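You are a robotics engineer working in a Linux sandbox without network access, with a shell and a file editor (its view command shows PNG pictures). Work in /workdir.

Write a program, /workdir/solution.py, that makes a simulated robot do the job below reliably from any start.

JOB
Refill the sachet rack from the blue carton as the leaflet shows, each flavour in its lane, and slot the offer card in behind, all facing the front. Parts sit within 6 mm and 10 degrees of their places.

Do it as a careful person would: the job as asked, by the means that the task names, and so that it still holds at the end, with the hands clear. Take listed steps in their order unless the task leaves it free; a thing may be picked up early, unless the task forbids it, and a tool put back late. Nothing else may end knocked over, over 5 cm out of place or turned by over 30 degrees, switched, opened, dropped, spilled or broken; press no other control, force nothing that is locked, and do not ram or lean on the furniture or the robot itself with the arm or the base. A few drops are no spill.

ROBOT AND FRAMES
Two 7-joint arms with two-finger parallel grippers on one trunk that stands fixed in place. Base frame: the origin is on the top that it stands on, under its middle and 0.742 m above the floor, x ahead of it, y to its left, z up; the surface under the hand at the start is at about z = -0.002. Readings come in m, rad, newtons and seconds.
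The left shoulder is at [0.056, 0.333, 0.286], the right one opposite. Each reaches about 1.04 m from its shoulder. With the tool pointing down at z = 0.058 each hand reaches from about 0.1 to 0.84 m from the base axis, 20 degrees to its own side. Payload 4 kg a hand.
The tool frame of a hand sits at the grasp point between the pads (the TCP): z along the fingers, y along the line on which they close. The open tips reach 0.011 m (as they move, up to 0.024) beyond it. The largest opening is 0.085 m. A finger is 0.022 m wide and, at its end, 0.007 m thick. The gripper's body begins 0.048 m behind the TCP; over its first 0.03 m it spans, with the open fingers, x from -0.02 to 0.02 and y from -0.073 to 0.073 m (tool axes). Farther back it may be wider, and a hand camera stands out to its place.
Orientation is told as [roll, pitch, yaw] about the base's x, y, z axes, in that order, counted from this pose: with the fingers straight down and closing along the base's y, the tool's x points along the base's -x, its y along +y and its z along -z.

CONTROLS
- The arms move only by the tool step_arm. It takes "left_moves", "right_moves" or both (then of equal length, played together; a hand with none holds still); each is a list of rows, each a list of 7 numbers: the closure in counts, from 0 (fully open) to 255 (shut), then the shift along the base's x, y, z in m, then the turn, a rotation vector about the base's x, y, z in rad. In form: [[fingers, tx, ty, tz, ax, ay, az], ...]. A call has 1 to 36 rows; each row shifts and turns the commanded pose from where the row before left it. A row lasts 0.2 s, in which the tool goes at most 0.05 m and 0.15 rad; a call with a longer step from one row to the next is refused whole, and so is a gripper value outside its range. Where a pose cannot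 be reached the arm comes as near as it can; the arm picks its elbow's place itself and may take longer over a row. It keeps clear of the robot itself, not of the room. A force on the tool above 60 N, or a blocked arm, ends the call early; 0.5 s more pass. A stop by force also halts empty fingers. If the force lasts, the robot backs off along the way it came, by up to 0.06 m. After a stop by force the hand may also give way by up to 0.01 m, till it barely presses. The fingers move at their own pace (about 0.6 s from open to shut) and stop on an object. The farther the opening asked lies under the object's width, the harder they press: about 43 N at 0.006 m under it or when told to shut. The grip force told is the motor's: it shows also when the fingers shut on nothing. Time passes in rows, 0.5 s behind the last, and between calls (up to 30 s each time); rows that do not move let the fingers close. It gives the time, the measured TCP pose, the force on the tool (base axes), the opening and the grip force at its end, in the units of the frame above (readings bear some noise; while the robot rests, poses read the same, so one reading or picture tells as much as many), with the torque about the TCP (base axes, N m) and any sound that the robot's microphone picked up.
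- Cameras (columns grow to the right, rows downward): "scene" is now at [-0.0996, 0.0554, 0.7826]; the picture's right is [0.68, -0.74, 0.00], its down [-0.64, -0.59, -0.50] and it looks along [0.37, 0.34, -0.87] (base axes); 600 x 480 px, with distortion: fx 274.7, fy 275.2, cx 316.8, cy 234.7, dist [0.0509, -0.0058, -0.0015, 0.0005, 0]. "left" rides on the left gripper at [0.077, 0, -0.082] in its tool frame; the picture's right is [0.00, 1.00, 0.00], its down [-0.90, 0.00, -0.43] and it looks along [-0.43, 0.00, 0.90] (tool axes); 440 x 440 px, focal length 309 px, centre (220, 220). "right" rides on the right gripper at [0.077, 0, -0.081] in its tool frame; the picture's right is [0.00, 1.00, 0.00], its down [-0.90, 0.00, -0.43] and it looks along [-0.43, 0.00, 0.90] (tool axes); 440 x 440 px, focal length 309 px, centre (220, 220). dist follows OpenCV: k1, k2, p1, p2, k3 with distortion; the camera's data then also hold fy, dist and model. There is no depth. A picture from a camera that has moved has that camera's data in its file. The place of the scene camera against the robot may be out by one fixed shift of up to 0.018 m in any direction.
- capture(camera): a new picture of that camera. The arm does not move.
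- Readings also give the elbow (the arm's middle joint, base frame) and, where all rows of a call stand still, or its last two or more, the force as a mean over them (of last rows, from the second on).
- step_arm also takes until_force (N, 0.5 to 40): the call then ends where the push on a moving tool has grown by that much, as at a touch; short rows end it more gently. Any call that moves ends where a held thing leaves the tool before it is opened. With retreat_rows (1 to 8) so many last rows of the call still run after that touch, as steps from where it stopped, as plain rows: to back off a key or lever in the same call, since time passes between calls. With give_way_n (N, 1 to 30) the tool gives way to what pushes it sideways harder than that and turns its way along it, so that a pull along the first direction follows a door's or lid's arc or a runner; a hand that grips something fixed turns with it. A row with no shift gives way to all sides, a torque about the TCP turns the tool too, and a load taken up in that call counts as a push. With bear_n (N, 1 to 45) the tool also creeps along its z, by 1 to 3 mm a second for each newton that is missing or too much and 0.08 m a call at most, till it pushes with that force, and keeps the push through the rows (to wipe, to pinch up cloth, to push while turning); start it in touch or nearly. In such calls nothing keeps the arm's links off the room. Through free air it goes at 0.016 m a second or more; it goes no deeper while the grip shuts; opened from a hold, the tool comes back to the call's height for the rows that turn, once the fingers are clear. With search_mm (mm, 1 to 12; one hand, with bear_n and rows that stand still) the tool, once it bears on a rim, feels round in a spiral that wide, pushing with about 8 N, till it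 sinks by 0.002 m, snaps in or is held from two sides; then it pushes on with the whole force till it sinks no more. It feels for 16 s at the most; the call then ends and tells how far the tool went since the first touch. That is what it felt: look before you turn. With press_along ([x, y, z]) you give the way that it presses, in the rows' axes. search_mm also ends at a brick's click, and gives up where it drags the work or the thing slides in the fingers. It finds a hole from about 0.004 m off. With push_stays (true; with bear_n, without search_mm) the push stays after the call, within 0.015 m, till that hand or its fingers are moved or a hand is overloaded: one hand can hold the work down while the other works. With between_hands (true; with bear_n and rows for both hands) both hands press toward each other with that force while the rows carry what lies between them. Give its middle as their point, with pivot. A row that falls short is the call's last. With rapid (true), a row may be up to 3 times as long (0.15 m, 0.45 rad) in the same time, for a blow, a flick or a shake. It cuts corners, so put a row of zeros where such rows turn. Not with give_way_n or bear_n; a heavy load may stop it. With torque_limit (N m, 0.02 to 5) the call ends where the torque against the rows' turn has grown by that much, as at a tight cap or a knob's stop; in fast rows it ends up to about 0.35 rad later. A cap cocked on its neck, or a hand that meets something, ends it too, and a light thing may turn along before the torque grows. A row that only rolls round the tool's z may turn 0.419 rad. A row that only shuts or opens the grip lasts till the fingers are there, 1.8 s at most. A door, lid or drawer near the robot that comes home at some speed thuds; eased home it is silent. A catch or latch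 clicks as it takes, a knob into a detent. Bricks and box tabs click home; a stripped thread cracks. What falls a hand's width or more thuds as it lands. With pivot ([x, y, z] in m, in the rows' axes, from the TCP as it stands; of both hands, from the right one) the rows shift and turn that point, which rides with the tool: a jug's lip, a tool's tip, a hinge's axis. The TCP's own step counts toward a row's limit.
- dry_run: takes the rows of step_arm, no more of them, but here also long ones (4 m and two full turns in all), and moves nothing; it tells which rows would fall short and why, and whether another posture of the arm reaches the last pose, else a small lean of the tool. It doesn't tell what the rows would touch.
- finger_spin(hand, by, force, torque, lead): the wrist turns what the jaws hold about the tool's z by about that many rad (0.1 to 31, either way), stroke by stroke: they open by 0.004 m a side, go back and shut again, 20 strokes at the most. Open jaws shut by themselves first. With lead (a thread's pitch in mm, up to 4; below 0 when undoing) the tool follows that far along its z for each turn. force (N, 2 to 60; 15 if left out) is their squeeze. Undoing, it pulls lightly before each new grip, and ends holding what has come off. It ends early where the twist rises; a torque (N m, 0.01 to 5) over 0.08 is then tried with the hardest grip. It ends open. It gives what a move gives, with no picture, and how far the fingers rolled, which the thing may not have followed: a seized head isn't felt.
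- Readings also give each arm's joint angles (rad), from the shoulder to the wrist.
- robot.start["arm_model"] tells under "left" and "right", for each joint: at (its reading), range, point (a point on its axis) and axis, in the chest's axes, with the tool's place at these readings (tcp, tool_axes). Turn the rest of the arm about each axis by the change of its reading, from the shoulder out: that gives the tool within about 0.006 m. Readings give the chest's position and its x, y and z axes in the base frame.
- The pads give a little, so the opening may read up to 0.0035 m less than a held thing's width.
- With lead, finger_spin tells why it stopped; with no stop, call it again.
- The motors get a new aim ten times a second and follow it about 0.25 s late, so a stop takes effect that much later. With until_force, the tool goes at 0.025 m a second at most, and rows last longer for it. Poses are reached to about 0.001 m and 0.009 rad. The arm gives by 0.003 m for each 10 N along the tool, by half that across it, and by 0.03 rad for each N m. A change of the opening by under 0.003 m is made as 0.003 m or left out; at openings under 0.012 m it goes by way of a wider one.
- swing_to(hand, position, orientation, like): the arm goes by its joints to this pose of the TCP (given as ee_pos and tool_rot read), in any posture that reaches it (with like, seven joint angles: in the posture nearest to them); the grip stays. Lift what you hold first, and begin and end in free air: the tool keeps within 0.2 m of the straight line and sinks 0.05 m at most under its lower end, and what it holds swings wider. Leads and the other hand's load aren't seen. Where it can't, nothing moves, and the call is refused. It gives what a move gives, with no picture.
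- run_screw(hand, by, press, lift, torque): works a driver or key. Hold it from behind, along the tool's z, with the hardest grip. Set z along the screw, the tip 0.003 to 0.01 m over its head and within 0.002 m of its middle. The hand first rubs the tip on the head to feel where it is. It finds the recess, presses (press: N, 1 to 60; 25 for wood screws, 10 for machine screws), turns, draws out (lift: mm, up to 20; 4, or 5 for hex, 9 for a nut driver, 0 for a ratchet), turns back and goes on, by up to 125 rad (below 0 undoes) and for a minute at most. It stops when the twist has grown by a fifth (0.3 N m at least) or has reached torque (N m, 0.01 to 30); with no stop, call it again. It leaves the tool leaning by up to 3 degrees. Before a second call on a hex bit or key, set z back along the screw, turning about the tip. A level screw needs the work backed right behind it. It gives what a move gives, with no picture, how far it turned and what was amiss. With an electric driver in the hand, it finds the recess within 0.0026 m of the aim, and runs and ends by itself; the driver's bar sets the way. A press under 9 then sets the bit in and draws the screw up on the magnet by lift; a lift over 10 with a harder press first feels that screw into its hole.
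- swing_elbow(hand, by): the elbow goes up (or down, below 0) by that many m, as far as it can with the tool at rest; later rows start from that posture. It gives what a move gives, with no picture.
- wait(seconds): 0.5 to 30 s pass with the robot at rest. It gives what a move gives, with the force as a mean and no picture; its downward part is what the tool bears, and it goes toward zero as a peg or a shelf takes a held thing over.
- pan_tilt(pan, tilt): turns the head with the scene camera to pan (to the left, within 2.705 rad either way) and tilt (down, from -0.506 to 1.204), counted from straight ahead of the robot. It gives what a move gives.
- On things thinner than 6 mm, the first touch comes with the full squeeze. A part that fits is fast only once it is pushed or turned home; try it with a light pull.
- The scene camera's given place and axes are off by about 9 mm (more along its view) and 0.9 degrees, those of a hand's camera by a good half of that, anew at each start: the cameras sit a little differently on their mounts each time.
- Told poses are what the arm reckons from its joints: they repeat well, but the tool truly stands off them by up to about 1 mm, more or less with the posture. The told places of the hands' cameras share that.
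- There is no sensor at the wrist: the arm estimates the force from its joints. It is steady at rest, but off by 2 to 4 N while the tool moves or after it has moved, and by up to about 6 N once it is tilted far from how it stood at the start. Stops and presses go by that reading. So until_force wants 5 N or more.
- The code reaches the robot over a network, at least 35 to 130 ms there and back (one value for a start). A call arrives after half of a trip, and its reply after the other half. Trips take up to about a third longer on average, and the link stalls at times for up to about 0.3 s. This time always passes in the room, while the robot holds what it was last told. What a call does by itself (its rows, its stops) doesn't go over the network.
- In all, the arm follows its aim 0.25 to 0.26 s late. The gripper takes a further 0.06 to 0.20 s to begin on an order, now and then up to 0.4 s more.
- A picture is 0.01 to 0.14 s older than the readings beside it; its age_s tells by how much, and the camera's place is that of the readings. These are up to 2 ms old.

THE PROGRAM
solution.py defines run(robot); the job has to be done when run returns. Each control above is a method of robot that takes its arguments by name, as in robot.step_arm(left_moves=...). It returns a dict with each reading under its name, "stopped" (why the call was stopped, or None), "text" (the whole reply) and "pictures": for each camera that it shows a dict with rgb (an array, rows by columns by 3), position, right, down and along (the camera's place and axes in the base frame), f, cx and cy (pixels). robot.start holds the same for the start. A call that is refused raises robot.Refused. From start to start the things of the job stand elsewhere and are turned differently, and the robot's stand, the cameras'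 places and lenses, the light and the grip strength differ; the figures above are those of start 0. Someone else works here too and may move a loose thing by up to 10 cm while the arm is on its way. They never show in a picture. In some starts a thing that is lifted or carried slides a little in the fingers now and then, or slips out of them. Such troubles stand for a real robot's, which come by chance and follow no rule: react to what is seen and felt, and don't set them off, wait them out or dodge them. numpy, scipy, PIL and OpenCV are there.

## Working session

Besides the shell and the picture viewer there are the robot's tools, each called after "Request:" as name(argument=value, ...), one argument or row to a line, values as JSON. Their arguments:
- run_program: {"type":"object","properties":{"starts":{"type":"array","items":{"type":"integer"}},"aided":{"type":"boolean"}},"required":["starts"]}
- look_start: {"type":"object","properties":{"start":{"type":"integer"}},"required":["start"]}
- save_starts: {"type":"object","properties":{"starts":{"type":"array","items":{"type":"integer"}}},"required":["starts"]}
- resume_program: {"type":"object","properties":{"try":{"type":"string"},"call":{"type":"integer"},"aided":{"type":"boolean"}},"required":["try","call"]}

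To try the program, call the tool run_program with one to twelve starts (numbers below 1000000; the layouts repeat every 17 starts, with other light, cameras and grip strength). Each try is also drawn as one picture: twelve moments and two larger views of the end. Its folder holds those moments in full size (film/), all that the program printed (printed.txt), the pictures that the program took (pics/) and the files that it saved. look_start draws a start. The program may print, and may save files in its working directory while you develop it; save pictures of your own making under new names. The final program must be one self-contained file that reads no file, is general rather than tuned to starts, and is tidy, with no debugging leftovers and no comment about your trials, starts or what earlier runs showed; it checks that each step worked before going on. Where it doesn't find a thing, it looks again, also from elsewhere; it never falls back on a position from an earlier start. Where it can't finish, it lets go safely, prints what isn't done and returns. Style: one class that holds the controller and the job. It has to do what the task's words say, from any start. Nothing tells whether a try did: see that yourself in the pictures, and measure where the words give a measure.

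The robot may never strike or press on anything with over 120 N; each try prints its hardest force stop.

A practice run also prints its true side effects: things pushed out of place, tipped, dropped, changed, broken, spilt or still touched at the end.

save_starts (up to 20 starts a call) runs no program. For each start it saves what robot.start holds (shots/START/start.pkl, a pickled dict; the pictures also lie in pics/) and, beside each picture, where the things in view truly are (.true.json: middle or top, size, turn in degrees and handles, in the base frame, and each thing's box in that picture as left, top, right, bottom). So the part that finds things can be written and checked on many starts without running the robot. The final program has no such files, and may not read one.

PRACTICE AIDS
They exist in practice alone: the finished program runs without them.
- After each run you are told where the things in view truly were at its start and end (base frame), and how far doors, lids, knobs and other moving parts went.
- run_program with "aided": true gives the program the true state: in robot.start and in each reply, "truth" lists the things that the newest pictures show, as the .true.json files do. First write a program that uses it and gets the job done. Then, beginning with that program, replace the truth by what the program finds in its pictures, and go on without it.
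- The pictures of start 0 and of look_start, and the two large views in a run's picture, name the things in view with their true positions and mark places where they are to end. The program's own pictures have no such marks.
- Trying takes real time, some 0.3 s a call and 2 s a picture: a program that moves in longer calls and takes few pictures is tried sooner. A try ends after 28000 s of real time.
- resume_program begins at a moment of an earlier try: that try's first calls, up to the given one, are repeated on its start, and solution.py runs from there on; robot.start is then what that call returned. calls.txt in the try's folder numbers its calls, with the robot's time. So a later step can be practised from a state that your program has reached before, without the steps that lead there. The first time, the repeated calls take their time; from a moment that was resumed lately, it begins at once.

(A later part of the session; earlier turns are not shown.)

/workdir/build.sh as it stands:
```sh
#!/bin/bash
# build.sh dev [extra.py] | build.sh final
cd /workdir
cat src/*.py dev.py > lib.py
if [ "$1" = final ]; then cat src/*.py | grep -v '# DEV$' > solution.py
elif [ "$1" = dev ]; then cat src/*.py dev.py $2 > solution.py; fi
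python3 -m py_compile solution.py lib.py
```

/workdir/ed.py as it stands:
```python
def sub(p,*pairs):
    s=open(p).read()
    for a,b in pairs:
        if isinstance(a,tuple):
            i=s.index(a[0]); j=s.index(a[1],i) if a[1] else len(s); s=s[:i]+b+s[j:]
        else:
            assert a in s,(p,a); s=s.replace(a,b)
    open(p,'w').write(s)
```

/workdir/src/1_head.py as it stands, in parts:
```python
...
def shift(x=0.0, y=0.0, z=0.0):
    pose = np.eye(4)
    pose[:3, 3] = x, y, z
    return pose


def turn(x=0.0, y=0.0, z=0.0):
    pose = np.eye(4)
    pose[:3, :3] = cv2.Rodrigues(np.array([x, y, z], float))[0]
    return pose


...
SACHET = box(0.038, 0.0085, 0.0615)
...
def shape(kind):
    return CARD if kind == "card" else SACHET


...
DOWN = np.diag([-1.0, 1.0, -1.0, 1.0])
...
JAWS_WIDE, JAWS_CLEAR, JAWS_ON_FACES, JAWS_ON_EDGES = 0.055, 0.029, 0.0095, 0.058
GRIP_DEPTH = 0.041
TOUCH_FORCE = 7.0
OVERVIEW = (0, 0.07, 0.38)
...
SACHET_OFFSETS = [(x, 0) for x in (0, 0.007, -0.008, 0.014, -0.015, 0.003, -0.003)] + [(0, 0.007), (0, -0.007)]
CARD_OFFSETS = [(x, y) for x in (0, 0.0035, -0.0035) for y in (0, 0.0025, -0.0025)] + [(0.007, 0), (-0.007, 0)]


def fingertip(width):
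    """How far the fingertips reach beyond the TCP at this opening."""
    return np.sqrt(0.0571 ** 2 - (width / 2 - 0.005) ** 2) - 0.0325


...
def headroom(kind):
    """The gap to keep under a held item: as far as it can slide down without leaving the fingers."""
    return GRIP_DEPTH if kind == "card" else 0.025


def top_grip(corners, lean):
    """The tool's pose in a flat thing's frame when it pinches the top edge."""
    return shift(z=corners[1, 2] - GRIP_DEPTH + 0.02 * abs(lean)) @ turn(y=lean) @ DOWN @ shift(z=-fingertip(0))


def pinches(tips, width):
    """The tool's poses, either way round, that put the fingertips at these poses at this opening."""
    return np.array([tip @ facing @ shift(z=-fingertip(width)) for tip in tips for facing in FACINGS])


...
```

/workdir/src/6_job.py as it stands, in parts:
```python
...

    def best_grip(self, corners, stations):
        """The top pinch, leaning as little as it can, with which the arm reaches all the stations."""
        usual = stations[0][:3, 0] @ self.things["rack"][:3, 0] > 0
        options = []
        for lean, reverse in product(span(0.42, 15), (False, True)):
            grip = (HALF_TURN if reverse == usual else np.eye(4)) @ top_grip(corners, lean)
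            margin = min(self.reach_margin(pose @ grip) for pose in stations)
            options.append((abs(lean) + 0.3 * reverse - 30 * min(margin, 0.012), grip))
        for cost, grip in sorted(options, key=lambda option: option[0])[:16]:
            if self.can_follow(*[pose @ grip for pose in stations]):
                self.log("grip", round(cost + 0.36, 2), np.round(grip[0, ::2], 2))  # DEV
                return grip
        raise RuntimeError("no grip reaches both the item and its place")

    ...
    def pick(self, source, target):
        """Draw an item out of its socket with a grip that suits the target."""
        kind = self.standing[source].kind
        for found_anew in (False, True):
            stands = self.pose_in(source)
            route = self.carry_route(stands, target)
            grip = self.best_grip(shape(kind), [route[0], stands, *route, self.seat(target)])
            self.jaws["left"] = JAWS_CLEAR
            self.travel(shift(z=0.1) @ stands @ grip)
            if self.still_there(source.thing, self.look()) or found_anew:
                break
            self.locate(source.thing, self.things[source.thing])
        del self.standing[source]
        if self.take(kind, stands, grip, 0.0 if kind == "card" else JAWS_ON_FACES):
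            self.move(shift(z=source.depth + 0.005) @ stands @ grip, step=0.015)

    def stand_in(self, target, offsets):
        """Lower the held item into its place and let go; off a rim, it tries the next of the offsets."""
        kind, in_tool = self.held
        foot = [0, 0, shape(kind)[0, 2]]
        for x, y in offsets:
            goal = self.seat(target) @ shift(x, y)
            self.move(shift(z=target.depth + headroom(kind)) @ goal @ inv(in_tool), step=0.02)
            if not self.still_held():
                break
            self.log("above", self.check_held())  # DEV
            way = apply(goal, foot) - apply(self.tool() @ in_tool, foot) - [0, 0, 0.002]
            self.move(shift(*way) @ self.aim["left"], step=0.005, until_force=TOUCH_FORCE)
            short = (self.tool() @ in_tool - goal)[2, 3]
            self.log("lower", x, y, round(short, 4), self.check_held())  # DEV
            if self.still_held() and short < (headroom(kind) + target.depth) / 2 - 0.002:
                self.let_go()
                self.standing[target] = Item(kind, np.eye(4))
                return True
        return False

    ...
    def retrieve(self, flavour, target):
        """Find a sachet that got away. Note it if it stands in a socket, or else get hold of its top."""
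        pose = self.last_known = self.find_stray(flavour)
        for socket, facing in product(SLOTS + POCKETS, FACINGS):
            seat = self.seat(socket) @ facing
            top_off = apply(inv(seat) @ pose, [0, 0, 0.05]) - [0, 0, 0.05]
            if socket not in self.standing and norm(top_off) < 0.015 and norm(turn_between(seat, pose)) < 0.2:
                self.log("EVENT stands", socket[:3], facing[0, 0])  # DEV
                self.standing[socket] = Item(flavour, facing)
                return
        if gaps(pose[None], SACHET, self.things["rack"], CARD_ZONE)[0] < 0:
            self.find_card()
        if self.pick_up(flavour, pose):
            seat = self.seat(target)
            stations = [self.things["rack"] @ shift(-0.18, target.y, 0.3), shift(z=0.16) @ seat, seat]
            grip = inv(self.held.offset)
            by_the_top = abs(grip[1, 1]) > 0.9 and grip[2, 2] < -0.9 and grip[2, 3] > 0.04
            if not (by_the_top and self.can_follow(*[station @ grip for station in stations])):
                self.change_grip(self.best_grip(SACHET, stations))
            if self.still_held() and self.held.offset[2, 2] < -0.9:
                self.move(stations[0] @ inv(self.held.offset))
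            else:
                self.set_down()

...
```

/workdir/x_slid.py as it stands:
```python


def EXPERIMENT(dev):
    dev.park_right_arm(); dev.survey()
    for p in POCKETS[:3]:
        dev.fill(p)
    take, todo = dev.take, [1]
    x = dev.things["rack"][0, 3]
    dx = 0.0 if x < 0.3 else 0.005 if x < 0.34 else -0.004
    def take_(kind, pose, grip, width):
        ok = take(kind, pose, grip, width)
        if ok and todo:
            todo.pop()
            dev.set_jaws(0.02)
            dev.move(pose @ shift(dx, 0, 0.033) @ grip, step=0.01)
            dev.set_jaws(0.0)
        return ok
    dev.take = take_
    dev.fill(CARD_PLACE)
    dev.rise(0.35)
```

Request:
run_program(
  starts=[9,5,3],
  aided=true,
)

```text
start 9: the program ran to its end; ended at 218 s after 114 calls; force stops 0; side effects: none; picture: runs/041_start9/film.png
truly, at the start (base frame, m): sachet rack middle [0.267, 0.464, 0.059], turned -133.0 degrees; corn cracker sachet middle [0.369, 0.791, 0.063], turned -126.0 degrees; lime biscuit sachet middle [0.318, 0.721, 0.063], turned -126.0 degrees; sea salt cracker sachet middle [0.401, 0.767, 0.063], turned 54.0 degrees; lime biscuit sachet middle [0.433, 0.743, 0.063], turned -126.0 degrees; corn cracker sachet middle [0.382, 0.674, 0.063], turned 54.0 degrees; sea salt cracker sachet middle [0.415, 0.65, 0.063], turned -126.0 degrees; sea salt cracker sachet middle [0.498, 0.696, 0.063], turned -126.0 degrees; corn cracker sachet middle [0.447, 0.627, 0.063], turned -126.0 degrees; lime biscuit sachet middle [0.53, 0.672, 0.063], turned 54.0 degrees; offer card middle [0.116, 0.233, 0.104], turned -124.0 degrees; plum cracker sachet middle [0.35, 0.698, 0.063], turned -126.0 degrees; sachet rack leaflet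 middle [0.575, 0.245, 0.13], turned -128.0 degrees; plum cracker sachet middle [0.466, 0.72, 0.063], turned -126.0 degrees; blue refill carton middle [0.424, 0.697, 0.029], turned -126.0 degrees
truly, at the end (base frame, m): sachet rack middle [0.267, 0.464, 0.059], turned -133.0 degrees; sea salt cracker sachet middle [0.233, 0.379, 0.129], turned -133.0 degrees; lime biscuit sachet middle [0.433, 0.743, 0.063], turned -126.0 degrees; corn cracker sachet middle [0.293, 0.441, 0.129], turned -133.0 degrees; sea salt cracker sachet middle [0.415, 0.65, 0.063], turned -126.0 degrees; sea salt cracker sachet middle [0.498, 0.696, 0.063], turned -126.0 degrees; corn cracker sachet middle [0.447, 0.627, 0.063], turned -126.0 degrees; lime biscuit sachet middle [0.352, 0.505, 0.129], turned -133.0 degrees; offer card middle [0.321, 0.412, 0.168], turned -133.0 degrees; sachet rack leaflet middle [0.575, 0.245, 0.13], turned -128.0 degrees; card holder middle [0.115, 0.234, 0.013], turned -124.0 degrees

start 5: the program ran to its end; ended at 226 s after 129 calls; force stops 0; side effects: none; picture: runs/041_start5/film.png
truly, at the start (base frame, m): sachet rack middle [0.33, 0.409, 0.055], turned -130.0 degrees; corn cracker sachet middle [0.386, 0.731, 0.059], turned -125.0 degrees; lime biscuit sachet middle [0.337, 0.66, 0.059], turned -125.0 degrees; sea salt cracker sachet middle [0.419, 0.708, 0.059], turned 55.0 degrees; lime biscuit sachet middle [0.452, 0.685, 0.059], turned -125.0 degrees; corn cracker sachet middle [0.403, 0.614, 0.059], turned 55.0 degrees; sea salt cracker sachet middle [0.436, 0.591, 0.059], turned -125.0 degrees; sea salt cracker sachet middle [0.518, 0.639, 0.059], turned -125.0 degrees; corn cracker sachet middle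 [0.469, 0.569, 0.059], turned -125.0 degrees; lime biscuit sachet middle [0.551, 0.616, 0.059], turned 55.0 degrees; offer card middle [0.091, 0.161, 0.1], turned -111.0 degrees; sachet rack leaflet middle [0.537, 0.112, 0.126], turned -110.0 degrees; plum cracker sachet middle [0.37, 0.637, 0.059], turned -125.0 degrees; plum cracker sachet middle [0.485, 0.662, 0.059], turned -125.0 degrees; blue refill carton middle [0.444, 0.638, 0.025], turned -125.0 degrees
truly, at the end (base frame, m): sachet rack middle [0.33, 0.409, 0.055], turned -130.0 degrees; corn cracker sachet middle [0.386, 0.731, 0.059], turned -125.0 degrees; lime biscuit sachet middle [0.337, 0.66, 0.059], turned -125.0 degrees; lime biscuit sachet middle [0.452, 0.685, 0.059], turned -125.0 degrees; sea salt cracker sachet middle [0.436, 0.591, 0.059], turned -125.0 degrees; sea salt cracker sachet middle [0.518, 0.639, 0.059], turned -125.0 degrees; offer card middle [0.049, 0.181, 0.111], turned -111.0 degrees; card holder middle [0.09, 0.166, 0.009], turned -111.0 degrees

start 3: the program ran to its end; ended at 276 s after 159 calls; force stops 0; side effects: none; picture: runs/041_start3/film.png
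truly, at the start (base frame, m): sachet rack middle [0.437, 0.376, 0.055], turned -138.0 degrees; corn cracker sachet middle [0.642, 0.647, 0.06], turned -148.0 degrees; lime biscuit sachet middle [0.569, 0.601, 0.06], turned -148.0 degrees; sea salt cracker sachet middle [0.663, 0.613, 0.06], turned 32.0 degrees; lime biscuit sachet middle [0.684, 0.58, 0.06], turned -148.0 degrees; corn cracker sachet middle [0.612, 0.534, 0.06], turned 32.0 degrees; sea salt cracker sachet middle [0.633, 0.5, 0.06], turned -148.0 degrees; sea salt cracker sachet middle [0.727, 0.512, 0.06], turned -148.0 degrees; corn cracker sachet middle [0.655, 0.466, 0.06], turned -148.0 degrees; lime biscuit sachet middle [0.749, 0.478, 0.06], turned 32.0 degrees; offer card middle [0.188, 0.182, 0.1], turned -168.0 degrees; sachet rack leaflet middle [0.521, 0.016, 0.127], turned -128.0 degrees; plum cracker sachet middle [0.59, 0.567, 0.06], turned -148.0 degrees; card holder middle [0.187, 0.184, 0.009], turned -168.0 degrees; blue refill carton middle [0.659, 0.54, 0.025], turned -148.0 degrees; plum cracker sachet middle [0.706, 0.546, 0.06], turned -148.0 degrees
truly, at the end (base frame, m): sachet rack middle [0.437, 0.376, 0.055], turned -138.0 degrees; corn cracker sachet middle [0.642, 0.647, 0.06], turned -148.0 degrees; lime biscuit sachet middle [0.569, 0.601, 0.06], turned -148.0 degrees; sea salt cracker sachet middle [0.396, 0.293, 0.126], turned -138.0 degrees; lime biscuit sachet middle [0.684, 0.58, 0.06], turned -148.0 degrees; corn cracker sachet middle [0.46, 0.352, 0.126], turned -138.0 degrees; sea salt cracker sachet middle [0.633, 0.5, 0.06], turned -148.0 degrees; sea salt cracker sachet middle [0.727, 0.512, 0.06], turned -148.0 degrees; corn cracker sachet middle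 [0.655, 0.466, 0.06], turned -148.0 degrees; lime biscuit sachet middle [0.525, 0.41, 0.126], turned -138.0 degrees; offer card middle [0.487, 0.321, 0.164], turned -138.0 degrees; plum cracker sachet middle [0.59, 0.567, 0.06], turned -148.0 degrees; sachet rack leaflet middle [0.521, 0.016, 0.127], turned -128.0 degrees; plum cracker sachet middle [0.706, 0.546, 0.06], turned -148.0 degrees; blue refill carton middle [0.659, 0.54, 0.025], turned -148.0 degrees
```

```bash
cd /workdir && for s in 9 5 3; do echo == $s; sed -n '/located holder/,$p' runs/041_start$s/log.txt | grep -v -E "STOP .*as much as was asked|unwind|track|spot| short " | sed 's/  */ /g' | cut -c1-105 | head -24; done
```

```text
== 9
[175 v27] located holder err [-0.4 -0.6 -1.4] yaw 0.03
[175 v27] card offe true-est [ 0.5 -0.4 -0.1] yaw 0.1 tilt 1/1 [0.68, 0.85, 1.0] [59.4 0.1 0.78] [0.2 2.3
[175 v27] grip 0.36 [-0.99 -0.12]
[186 v28] pinch left 0.0027 16.9 [ 0.001 -0. 0.001]
[186 v28] taken offe true-est [ 0.8 1.1 -0. ] yaw 0.0 tilt 2/1
[205 v29] above offe true-est [ 1.3 1.4 -31.9] yaw -0.0 tilt 0/0
[208 v29] lower 0 0 0.0335 offe true-est [ 1. -0.2 -32. ] yaw -0.0 tilt 0/0
[218 v32] card offe true-est [1.6 0.3 0.2] yaw -0.1 tilt 0/0 [0.71, 0.99, 0.93] [47.98 0.13 0.83] [-0.4 0
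[218 v32] END cpu 9.9
== 5
[163 v26] located holder err [ 0.2 -1.2 -1.8] yaw 0.63
[163 v26] card offe true-est [0.3 0.9 0.4] yaw -0.5 tilt 1/1 [0.73, 0.99, 0.87] [45.96 0.09 0.75] [-0.3 2
[163 v26] grip 0.0 [-1. 0.]
[171 v27] pinch left 0.0026 22.8 [-0.001 0. 0. ]
[171 v27] taken offe true-est [ 0.7 -0.5 0.4] yaw -0.5 tilt 1/1
 EVENT moved card holder [0.089, 0.162, 0.009] -111.0 -> [0.09, 0.164, 0.009] -111.0
 EVENT moved card holder [0.09, 0.164, 0.009] -111.0 -> [0.09, 0.166, 0.009] -111.0
 STOP stopped in row 9 (left hand): the held thing left the tool; the commanded pose is now the measured 
 SOUND heard: thud
[178 v27] EVENT lost [ 0.314 -0.021 0.417]
[189 v30] card corn true-est [ -0.9 -44.8 -34.7] yaw -0.1 tilt 0/4 [0.11, 0.29, 0.34] [155.83 0.26 0.6 ] 
[189 v30] card corn true-est [ 25.9 -43.7 -51. ] yaw -2.1 tilt 0/19 [0.08, 0.17, 0.44] [156.61 0.25 0.71]
[210 v35] located holder err [-0.3 -0.5 -1.8] yaw 0.71
[210 v35] card offe true-est [ -2.9 -36.1 13.3] yaw -0.5 tilt 27/3 [0.19, 0.31, 0.17] [75.09 0.08 0.8 ] [
[210 v35] card offe true-est [ 21.2 -45. -12.1] yaw -0.6 tilt 27/13 [0.36, 0.2, 0.3] [47.13 0.07 0.78] [-
[226 v40] located holder err [-0.1 -0.7 -1.8] yaw 0.75
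[226 v40] card offe true-est [ -2.7 -36.5 12. ] yaw -0.4 tilt 27/3 [0.18, 0.31, 0.24] [76.2 0.08 0.8 ] [ 
[226 v40] card offe true-est [ 20.9 -45. -11. ] yaw -0.7 tilt 27/13 [0.36, 0.16, 0.29] [46.83 0.07 0.79] 
[226 v40] TRACE File "solution.py", line 1514, in EXPERIMENT dev.fill(CARD_PLACE) File "solution.py", lin
[226 v40] END cpu 28.8
== 3
[164 v28] located holder err [-0.2 -0.6 -0.1] yaw -0.34
[164 v28] card offe true-est [-0.1 0.5 -0.2] yaw 0.2 tilt 1/1 [0.86, 0.98, 0.89] [57.92 0.18 0.67] [-0.2 
[164 v28] grip 0.0 [-1. 0.]
[173 v29] pinch left 0.0029 21.0 [0. 0. 0.001]
[173 v29] taken offe true-est [ 0.1 -0.6 -0.4] yaw 0.2 tilt 1/1
[189 v30] above offe true-est [ 4.3 0.1 -32.1] yaw -0.3 tilt 0/0
[191 v30] lower 0 0 0.0766 offe true-est [ 4.8 -0.3 -32.4] yaw -0.3 tilt 1/0
[199 v31] above offe true-est [ 5.4 -0.4 -32.4] yaw 0.2 tilt 1/0
[201 v31] lower 0 0 0.0758 offe true-est [ 6. 0.3 -31.6] yaw 0.2 tilt 1/0
[202 v31] above offe true-est [ 6.1 -0.4 -32.1] yaw 0.2 tilt 1/0
[203 v31] lower 0 0.0025 0.0739 offe true-est [ 8.3 -1.3 -31.8] yaw 0.1 tilt 3/0
[204 v31] above offe true-est [ 8.9 -0.4 -31.5] yaw 0.1 tilt 2/0
[206 v31] lower 0 -0.0025 0.0809 offe true-est [ 8.8 -0.7 -31.7] yaw 0.1 tilt 2/0
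[207 v31] above offe true-est [ 8.1 -1.3 -31.9] yaw 0.1 tilt 2/0
[208 v31] lower 0.0035 0 0.0719 offe true-est [ 10.3 -0.8 -30.7] yaw 0.1 tilt 4/0
[209 v31] above offe true-est [ 10.5 -0.7 -30.9] yaw 0.1 tilt 4/0
[211 v31] lower 0.0035 0.0025 0.0712 offe true-est [ 11. -1.3 -31. ] yaw 0.1 tilt 4/0
[212 v31] above offe true-est [ 10.5 -0.6 -30.8] yaw -0.4 tilt 5/0
[213 v31] lower 0.0035 -0.0025 0.0821 offe true-est [ 10.3 -1.3 -30.9] yaw -0.4 tilt 4/0
[214 v31] above offe true-est [ 10.4 -1.1 -31.5] yaw -0.3 tilt 4/0
[216 v31] lower -0.0035 0 0.0708 offe true-est [ 10.7 -0.1 -30.6] yaw -0.3 tilt 4/0
[217 v31] above offe true-est [ 11.2 -0. -30.6] yaw 0.2 tilt 4/0
[219 v31] lower -0.0035 0.0025 0.0693 offe true-est [ 12.3 -1.4 -30.1] yaw 0.2 tilt 5/0
[220 v31] above offe true-est [ 12.3 -0.3 -30.5] yaw 0.2 tilt 5/0
```

```bash
cd /workdir && python3 - <<'EOF'
from ed import sub
sub('src/1_head.py',
 ("GRIP_DEPTH = 0.041\n", "SACHET_GRIP_DEPTH, CARD_GRIP_DEPTH = 0.041, 0.06\n"),
 ('return GRIP_DEPTH if kind', 'return CARD_GRIP_DEPTH if kind'),
 (("def top_grip(corners, lean):", "def pinches("), '''def top_grip(kind, lean):
    """The tool's pose in an item's frame when it pinches the top edge."""
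    depth = (CARD_GRIP_DEPTH if kind == "card" else SACHET_GRIP_DEPTH) - 0.02 * abs(lean)
    return shift(z=shape(kind)[1, 2] - depth) @ turn(y=lean) @ DOWN @ shift(z=-fingertip(0))


'''),
 (("CARD_OFFSETS = ", "\n\n\ndef fingertip"), "CARD_OFFSETS = [(x, y) for y in (0, 0.003, -0.003) for x in (0, 0.004, -0.004)] + [(0.008, 0), (-0.008, 0), (0, 0)]"))
sub('src/6_job.py',
 ("def best_grip(self, corners, stations):", "def best_grip(self, kind, stations):"),
 ("top_grip(corners, lean)", "top_grip(kind, lean)"),
 ("self.best_grip(shape(kind), [", "self.best_grip(kind, ["),
 ("self.best_grip(SACHET, stations)", "self.best_grip(flavour, stations)"),
 ("short < (headroom(kind) + target.depth) / 2 - 0.002", "short < min(headroom(kind) + 0.012, target.depth - 0.004)"))
EOF
grep -n "GRIP_DEPTH\|HOVER" src/*.py; ./build.sh dev x_slid.py
```

```text
src/1_head.py:222:SACHET_GRIP_DEPTH, CARD_GRIP_DEPTH = 0.041, 0.06
src/1_head.py:250:    return CARD_GRIP_DEPTH if kind == "card" else 0.025
src/1_head.py:255:    depth = (CARD_GRIP_DEPTH if kind == "card" else SACHET_GRIP_DEPTH) - 0.02 * abs(lean)
```

Request:
run_program(
  starts=[9,5,3],
  aided=true,
)

```text
start 9: the program ran to its end; ended at 238 s after 126 calls; force stops 0; side effects: none; picture: runs/042_start9/film.png
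truly, at the start (base frame, m): sachet rack middle [0.267, 0.464, 0.059], turned -133.0 degrees; corn cracker sachet middle [0.369, 0.791, 0.063], turned -126.0 degrees; lime biscuit sachet middle [0.318, 0.721, 0.063], turned -126.0 degrees; sea salt cracker sachet middle [0.401, 0.767, 0.063], turned 54.0 degrees; lime biscuit sachet middle [0.433, 0.743, 0.063], turned -126.0 degrees; corn cracker sachet middle [0.382, 0.674, 0.063], turned 54.0 degrees; sea salt cracker sachet middle [0.415, 0.65, 0.063], turned -126.0 degrees; sea salt cracker sachet middle [0.498, 0.696, 0.063], turned -126.0 degrees; corn cracker sachet middle [0.447, 0.627, 0.063], turned -126.0 degrees; lime biscuit sachet middle [0.53, 0.672, 0.063], turned 54.0 degrees; offer card middle [0.116, 0.233, 0.104], turned -124.0 degrees; plum cracker sachet middle [0.35, 0.698, 0.063], turned -126.0 degrees; sachet rack leaflet middle [0.575, 0.245, 0.13], turned -128.0 degrees; plum cracker sachet middle [0.466, 0.72, 0.063], turned -126.0 degrees; blue refill carton middle [0.424, 0.697, 0.029], turned -126.0 degrees
truly, at the end (base frame, m): sachet rack middle [0.267, 0.464, 0.059], turned -133.0 degrees; sea salt cracker sachet middle [0.233, 0.378, 0.129], turned -133.0 degrees; lime biscuit sachet middle [0.433, 0.743, 0.063], turned -126.0 degrees; corn cracker sachet middle [0.293, 0.442, 0.129], turned -133.0 degrees; sea salt cracker sachet middle [0.415, 0.65, 0.063], turned -126.0 degrees; sea salt cracker sachet middle [0.498, 0.696, 0.063], turned -126.0 degrees; corn cracker sachet middle [0.447, 0.627, 0.063], turned -126.0 degrees; lime biscuit sachet middle [0.352, 0.505, 0.129], turned -133.0 degrees; offer card middle [0.321, 0.412, 0.168], turned -133.0 degrees; sachet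 rack leaflet middle [0.575, 0.245, 0.13], turned -128.0 degrees; card holder middle [0.115, 0.234, 0.013], turned -124.0 degrees

start 5: the program ran to its end; ended at 220 s after 122 calls; force stops 0; side effects: none; picture: runs/042_start5/film.png
truly, at the start (base frame, m): sachet rack middle [0.33, 0.409, 0.055], turned -130.0 degrees; corn cracker sachet middle [0.386, 0.731, 0.059], turned -125.0 degrees; lime biscuit sachet middle [0.337, 0.66, 0.059], turned -125.0 degrees; sea salt cracker sachet middle [0.419, 0.708, 0.059], turned 55.0 degrees; lime biscuit sachet middle [0.452, 0.685, 0.059], turned -125.0 degrees; corn cracker sachet middle [0.403, 0.614, 0.059], turned 55.0 degrees; sea salt cracker sachet middle [0.436, 0.591, 0.059], turned -125.0 degrees; sea salt cracker sachet middle [0.518, 0.639, 0.059], turned -125.0 degrees; corn cracker sachet middle [0.469, 0.569, 0.059], turned -125.0 degrees; lime biscuit sachet middle [0.551, 0.616, 0.059], turned 55.0 degrees; offer card middle [0.091, 0.161, 0.1], turned -111.0 degrees; sachet rack leaflet middle [0.537, 0.112, 0.126], turned -110.0 degrees; plum cracker sachet middle [0.37, 0.637, 0.059], turned -125.0 degrees; plum cracker sachet middle [0.485, 0.662, 0.059], turned -125.0 degrees; blue refill carton middle [0.444, 0.638, 0.025], turned -125.0 degrees
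truly, at the end (base frame, m): sachet rack middle [0.33, 0.409, 0.055], turned -130.0 degrees; sea salt cracker sachet middle [0.301, 0.321, 0.125], turned -130.0 degrees; lime biscuit sachet middle [0.452, 0.685, 0.059], turned -125.0 degrees; corn cracker sachet middle [0.357, 0.388, 0.125], turned -130.0 degrees; sea salt cracker sachet middle [0.436, 0.591, 0.059], turned -125.0 degrees; sea salt cracker sachet middle [0.518, 0.639, 0.059], turned -125.0 degrees; corn cracker sachet middle [0.469, 0.569, 0.059], turned -125.0 degrees; lime biscuit sachet middle [0.411, 0.456, 0.125], turned -130.0 degrees; offer card middle [0.389, 0.361, 0.164], turned -130.0 degrees; plum cracker sachet middle [0.37, 0.637, 0.059], turned -125.0 degrees; sachet rack leaflet middle [0.537, 0.112, 0.126], turned -110.0 degrees; plum cracker sachet middle [0.485, 0.662, 0.059], turned -125.0 degrees; blue refill carton middle [0.444, 0.638, 0.025], turned -125.0 degrees

start 3: the program ran to its end; ended at 198 s after 110 calls; force stops 0; side effects: none; picture: runs/042_start3/film.png
truly, at the start (base frame, m): sachet rack middle [0.437, 0.376, 0.055], turned -138.0 degrees; corn cracker sachet middle [0.642, 0.647, 0.06], turned -148.0 degrees; lime biscuit sachet middle [0.569, 0.601, 0.06], turned -148.0 degrees; sea salt cracker sachet middle [0.663, 0.613, 0.06], turned 32.0 degrees; lime biscuit sachet middle [0.684, 0.58, 0.06], turned -148.0 degrees; corn cracker sachet middle [0.612, 0.534, 0.06], turned 32.0 degrees; sea salt cracker sachet middle [0.633, 0.5, 0.06], turned -148.0 degrees; sea salt cracker sachet middle [0.727, 0.512, 0.06], turned -148.0 degrees; corn cracker sachet middle [0.655, 0.466, 0.06], turned -148.0 degrees; lime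 biscuit sachet middle [0.749, 0.478, 0.06], turned 32.0 degrees; offer card middle [0.188, 0.182, 0.1], turned -168.0 degrees; sachet rack leaflet middle [0.521, 0.016, 0.127], turned -128.0 degrees; plum cracker sachet middle [0.59, 0.567, 0.06], turned -148.0 degrees; card holder middle [0.187, 0.184, 0.009], turned -168.0 degrees; blue refill carton middle [0.659, 0.54, 0.025], turned -148.0 degrees; plum cracker sachet middle [0.706, 0.546, 0.06], turned -148.0 degrees
truly, at the end (base frame, m): sachet rack middle [0.437, 0.376, 0.055], turned -138.0 degrees; corn cracker sachet middle [0.642, 0.647, 0.06], turned -148.0 degrees; lime biscuit sachet middle [0.569, 0.601, 0.06], turned -148.0 degrees; sea salt cracker sachet middle [0.395, 0.292, 0.126], turned -138.0 degrees; lime biscuit sachet middle [0.684, 0.58, 0.06], turned -148.0 degrees; corn cracker sachet middle [0.46, 0.352, 0.126], turned -138.0 degrees; sea salt cracker sachet middle [0.633, 0.5, 0.06], turned -148.0 degrees; sea salt cracker sachet middle [0.727, 0.512, 0.06], turned -148.0 degrees; corn cracker sachet middle [0.655, 0.466, 0.06], turned -148.0 degrees; lime biscuit sachet middle [0.525, 0.41, 0.126], turned -138.0 degrees; offer card middle [0.487, 0.319, 0.164], turned -138.0 degrees; plum cracker sachet middle [0.59, 0.567, 0.06], turned -148.0 degrees; sachet rack leaflet middle [0.521, 0.016, 0.127], turned -128.0 degrees; blue refill carton middle [0.659, 0.54, 0.025], turned -148.0 degrees; plum cracker sachet middle [0.706, 0.546, 0.06], turned -148.0 degrees
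```

```bash
cd /workdir && for s in 9 5 3; do echo == $s; sed -n '/located holder/,$p' runs/042_start$s/log.txt | grep -v -E "STOP .*as much as was asked|unwind|track|spot| short | above " | sed 's/  */ /g' | cut -c1-85 | sed -n '3,16p'; done
```

```text
== 9
[171 v27] grip 0.63 [-0.97 -0.24]
[182 v28] pinch left 0.0027 17.4 [-0.002 0. 0. ]
[182 v28] taken offe true-est [ 0.9 -1.7 0.6] yaw 0.0 tilt 1/1
[205 v29] lower 0 0 0.0788 offe true-est [ 1.4 -2.6 -32.1] yaw 0.0 tilt 0/0
[216 v30] lower 0 0 0.0788 offe true-est [ 0.9 -1.6 -32. ] yaw 0.0 tilt 0/0
[219 v30] lower 0.004 0 0.0789 offe true-est [ 1. -1.8 -32.2] yaw 0.0 tilt 0/0
[222 v30] lower -0.004 0 0.0777 offe true-est [ 1. -1.9 -32. ] yaw 0.1 tilt 1/0
[228 v30] lower 0 0.003 0.0335 offe true-est [ 1.9 -2.1 -31.8] yaw 0.1 tilt 0/0
[238 v33] card offe true-est [1.6 0.3 0.4] yaw 0.0 tilt 0/0 [0.73, 0.99, 0.93] [48.84
[238 v33] END cpu 9.5
== 5
[164 v26] grip 0.06 [-1. -0.06]
[173 v27] pinch left 0.0026 22.9 [ 0. -0. 0.001]
[173 v27] taken offe true-est [0. 0.7 0.3] yaw -0.4 tilt 1/1
[195 v28] lower 0 0 0.0778 offe true-est [ -3.9 0.7 -32.1] yaw -0.1 tilt 0/0
[206 v29] lower 0 0 0.0784 offe true-est [ -4.5 0. -31.6] yaw -0.5 tilt 0/0
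 EVENT moved card holder [0.089, 0.163, 0.009] -111.0 -> [0.09, 0.167, 0.009] -111.0
[211 v29] lower 0.004 0 0.0332 offe true-est [ -4.2 0.4 -31.5] yaw 0.1 tilt 0/0
[220 v32] card offe true-est [ 0.3 -0.2 0.7] yaw -0.2 tilt 2/2 [0.79, 0.99, 0.9] [38.
[220 v32] END cpu 8.7
== 3
[160 v27] grip 0.0 [-1. 0.]
[168 v28] pinch left 0.0029 20.4 [ 0. 0. -0.]
[168 v28] taken offe true-est [-0. -0. -0.6] yaw 0.3 tilt 1/1
 EVENT moved card holder [0.186, 0.184, 0.009] -168.0 -> [0.183, 0.185, 0.009] -168.0
[189 v29] lower 0 0 0.0355 offe true-est [ 3.5 -0.6 -33.6] yaw 0.0 tilt 1/1
[198 v32] card offe true-est [ 0.5 -0. -1. ] yaw 0.0 tilt 1/1 [0.7, 0.99, 0.99] [58.0
[198 v32] END cpu 8.9
```

```bash
cd /workdir && cat build.sh && ./build.sh final && wc -l solution.py && awk 'length>120' solution.py | wc -l && grep -n -i -E "DEV|self\.log|trial|start [0-9]|truth" solution.py | head -20; python -m pyflakes solution.py 2>&1 | head; cat summ.py
```

```text
#!/bin/bash
# build.sh dev [extra.py] | build.sh final
cd /workdir
cat src/*.py dev.py > lib.py
if [ "$1" = final ]; then cat src/*.py | grep -v '# DEV$' > solution.py
elif [ "$1" = dev ]; then cat src/*.py dev.py $2 > solution.py; fi
python3 -m py_compile solution.py lib.py
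1370 solution.py
0
435:        def residuals(trial):
436:            moved = pose @ nudge(trial * freedom)
437:            return np.concatenate([trial] + [misfit(v, m, moved)[m.found] for v, m in zip(views, matched)])
574:        trials = kept[:, None] @ nudges(np.vstack([np.zeros(6), noise]))
575:        score = scores(trials.reshape(-1, 4, 4), 1 - 0.7 * spread).reshape(len(kept), -1)
576:        poses, best = trials[np.arange(len(kept)), score.argmax(1)], score.max(1)
1022:        def likeness(trial):
1023:            faces = [face_colours(views, trial @ facing, self.slim_solids(), part=WHOLE_FACE) for facing in FACINGS]
1024:            fell_straight = trial[2, 2] > 0.98 and trial[2, 3] < self.seat(SLOTS[0])[2, 3] + 0.014
1027:        trials = [pose @ upending @ facing for upending in (np.eye(4), turn(y=np.pi)) for facing in FACINGS]
1028:        return max(trials, key=likeness)
python3.13: No module named pyflakes
import sys,glob,re
for d in sorted(glob.glob(f'runs/{sys.argv[1]}_start*'),key=lambda d:int(d.split('start')[1])):
    L=open(d+'/log.txt').read().splitlines()
    cal=[l for l in L if 'calibrated' in l]
    placed=[l for l in L if ' placed ' in l]
    num=lambda l:[float(x) for x in re.search(r'true-est \[(.*?)\]',l).group(1).split()]
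    slides=[round(num(l)[2]) for l in L if ' above ' in l and 'true-est' in l and abs(num(l)[2])>3.5]
    print('==',d[5:],L[-1][:12],'placed',len(placed),'worst',max([max(map(abs,num(l))) for l in placed if 'true-est' in l],default=0),'slides',slides,re.sub(' +',' ',' '.join(re.findall(r'err (\[.*?\])',cal[-1]))) if cal else '', 'cal',len(cal))
    for l in L:
        if any(k in l for k in ('EVENT','TRACE','SOUND','limit','SAY')) or re.search(r'lower (?!0 0 )',l) or ('short' in l and l.endswith('[]') and len(sys.argv)>2): print('   ',re.sub(' +',' ',l)[:260])
```

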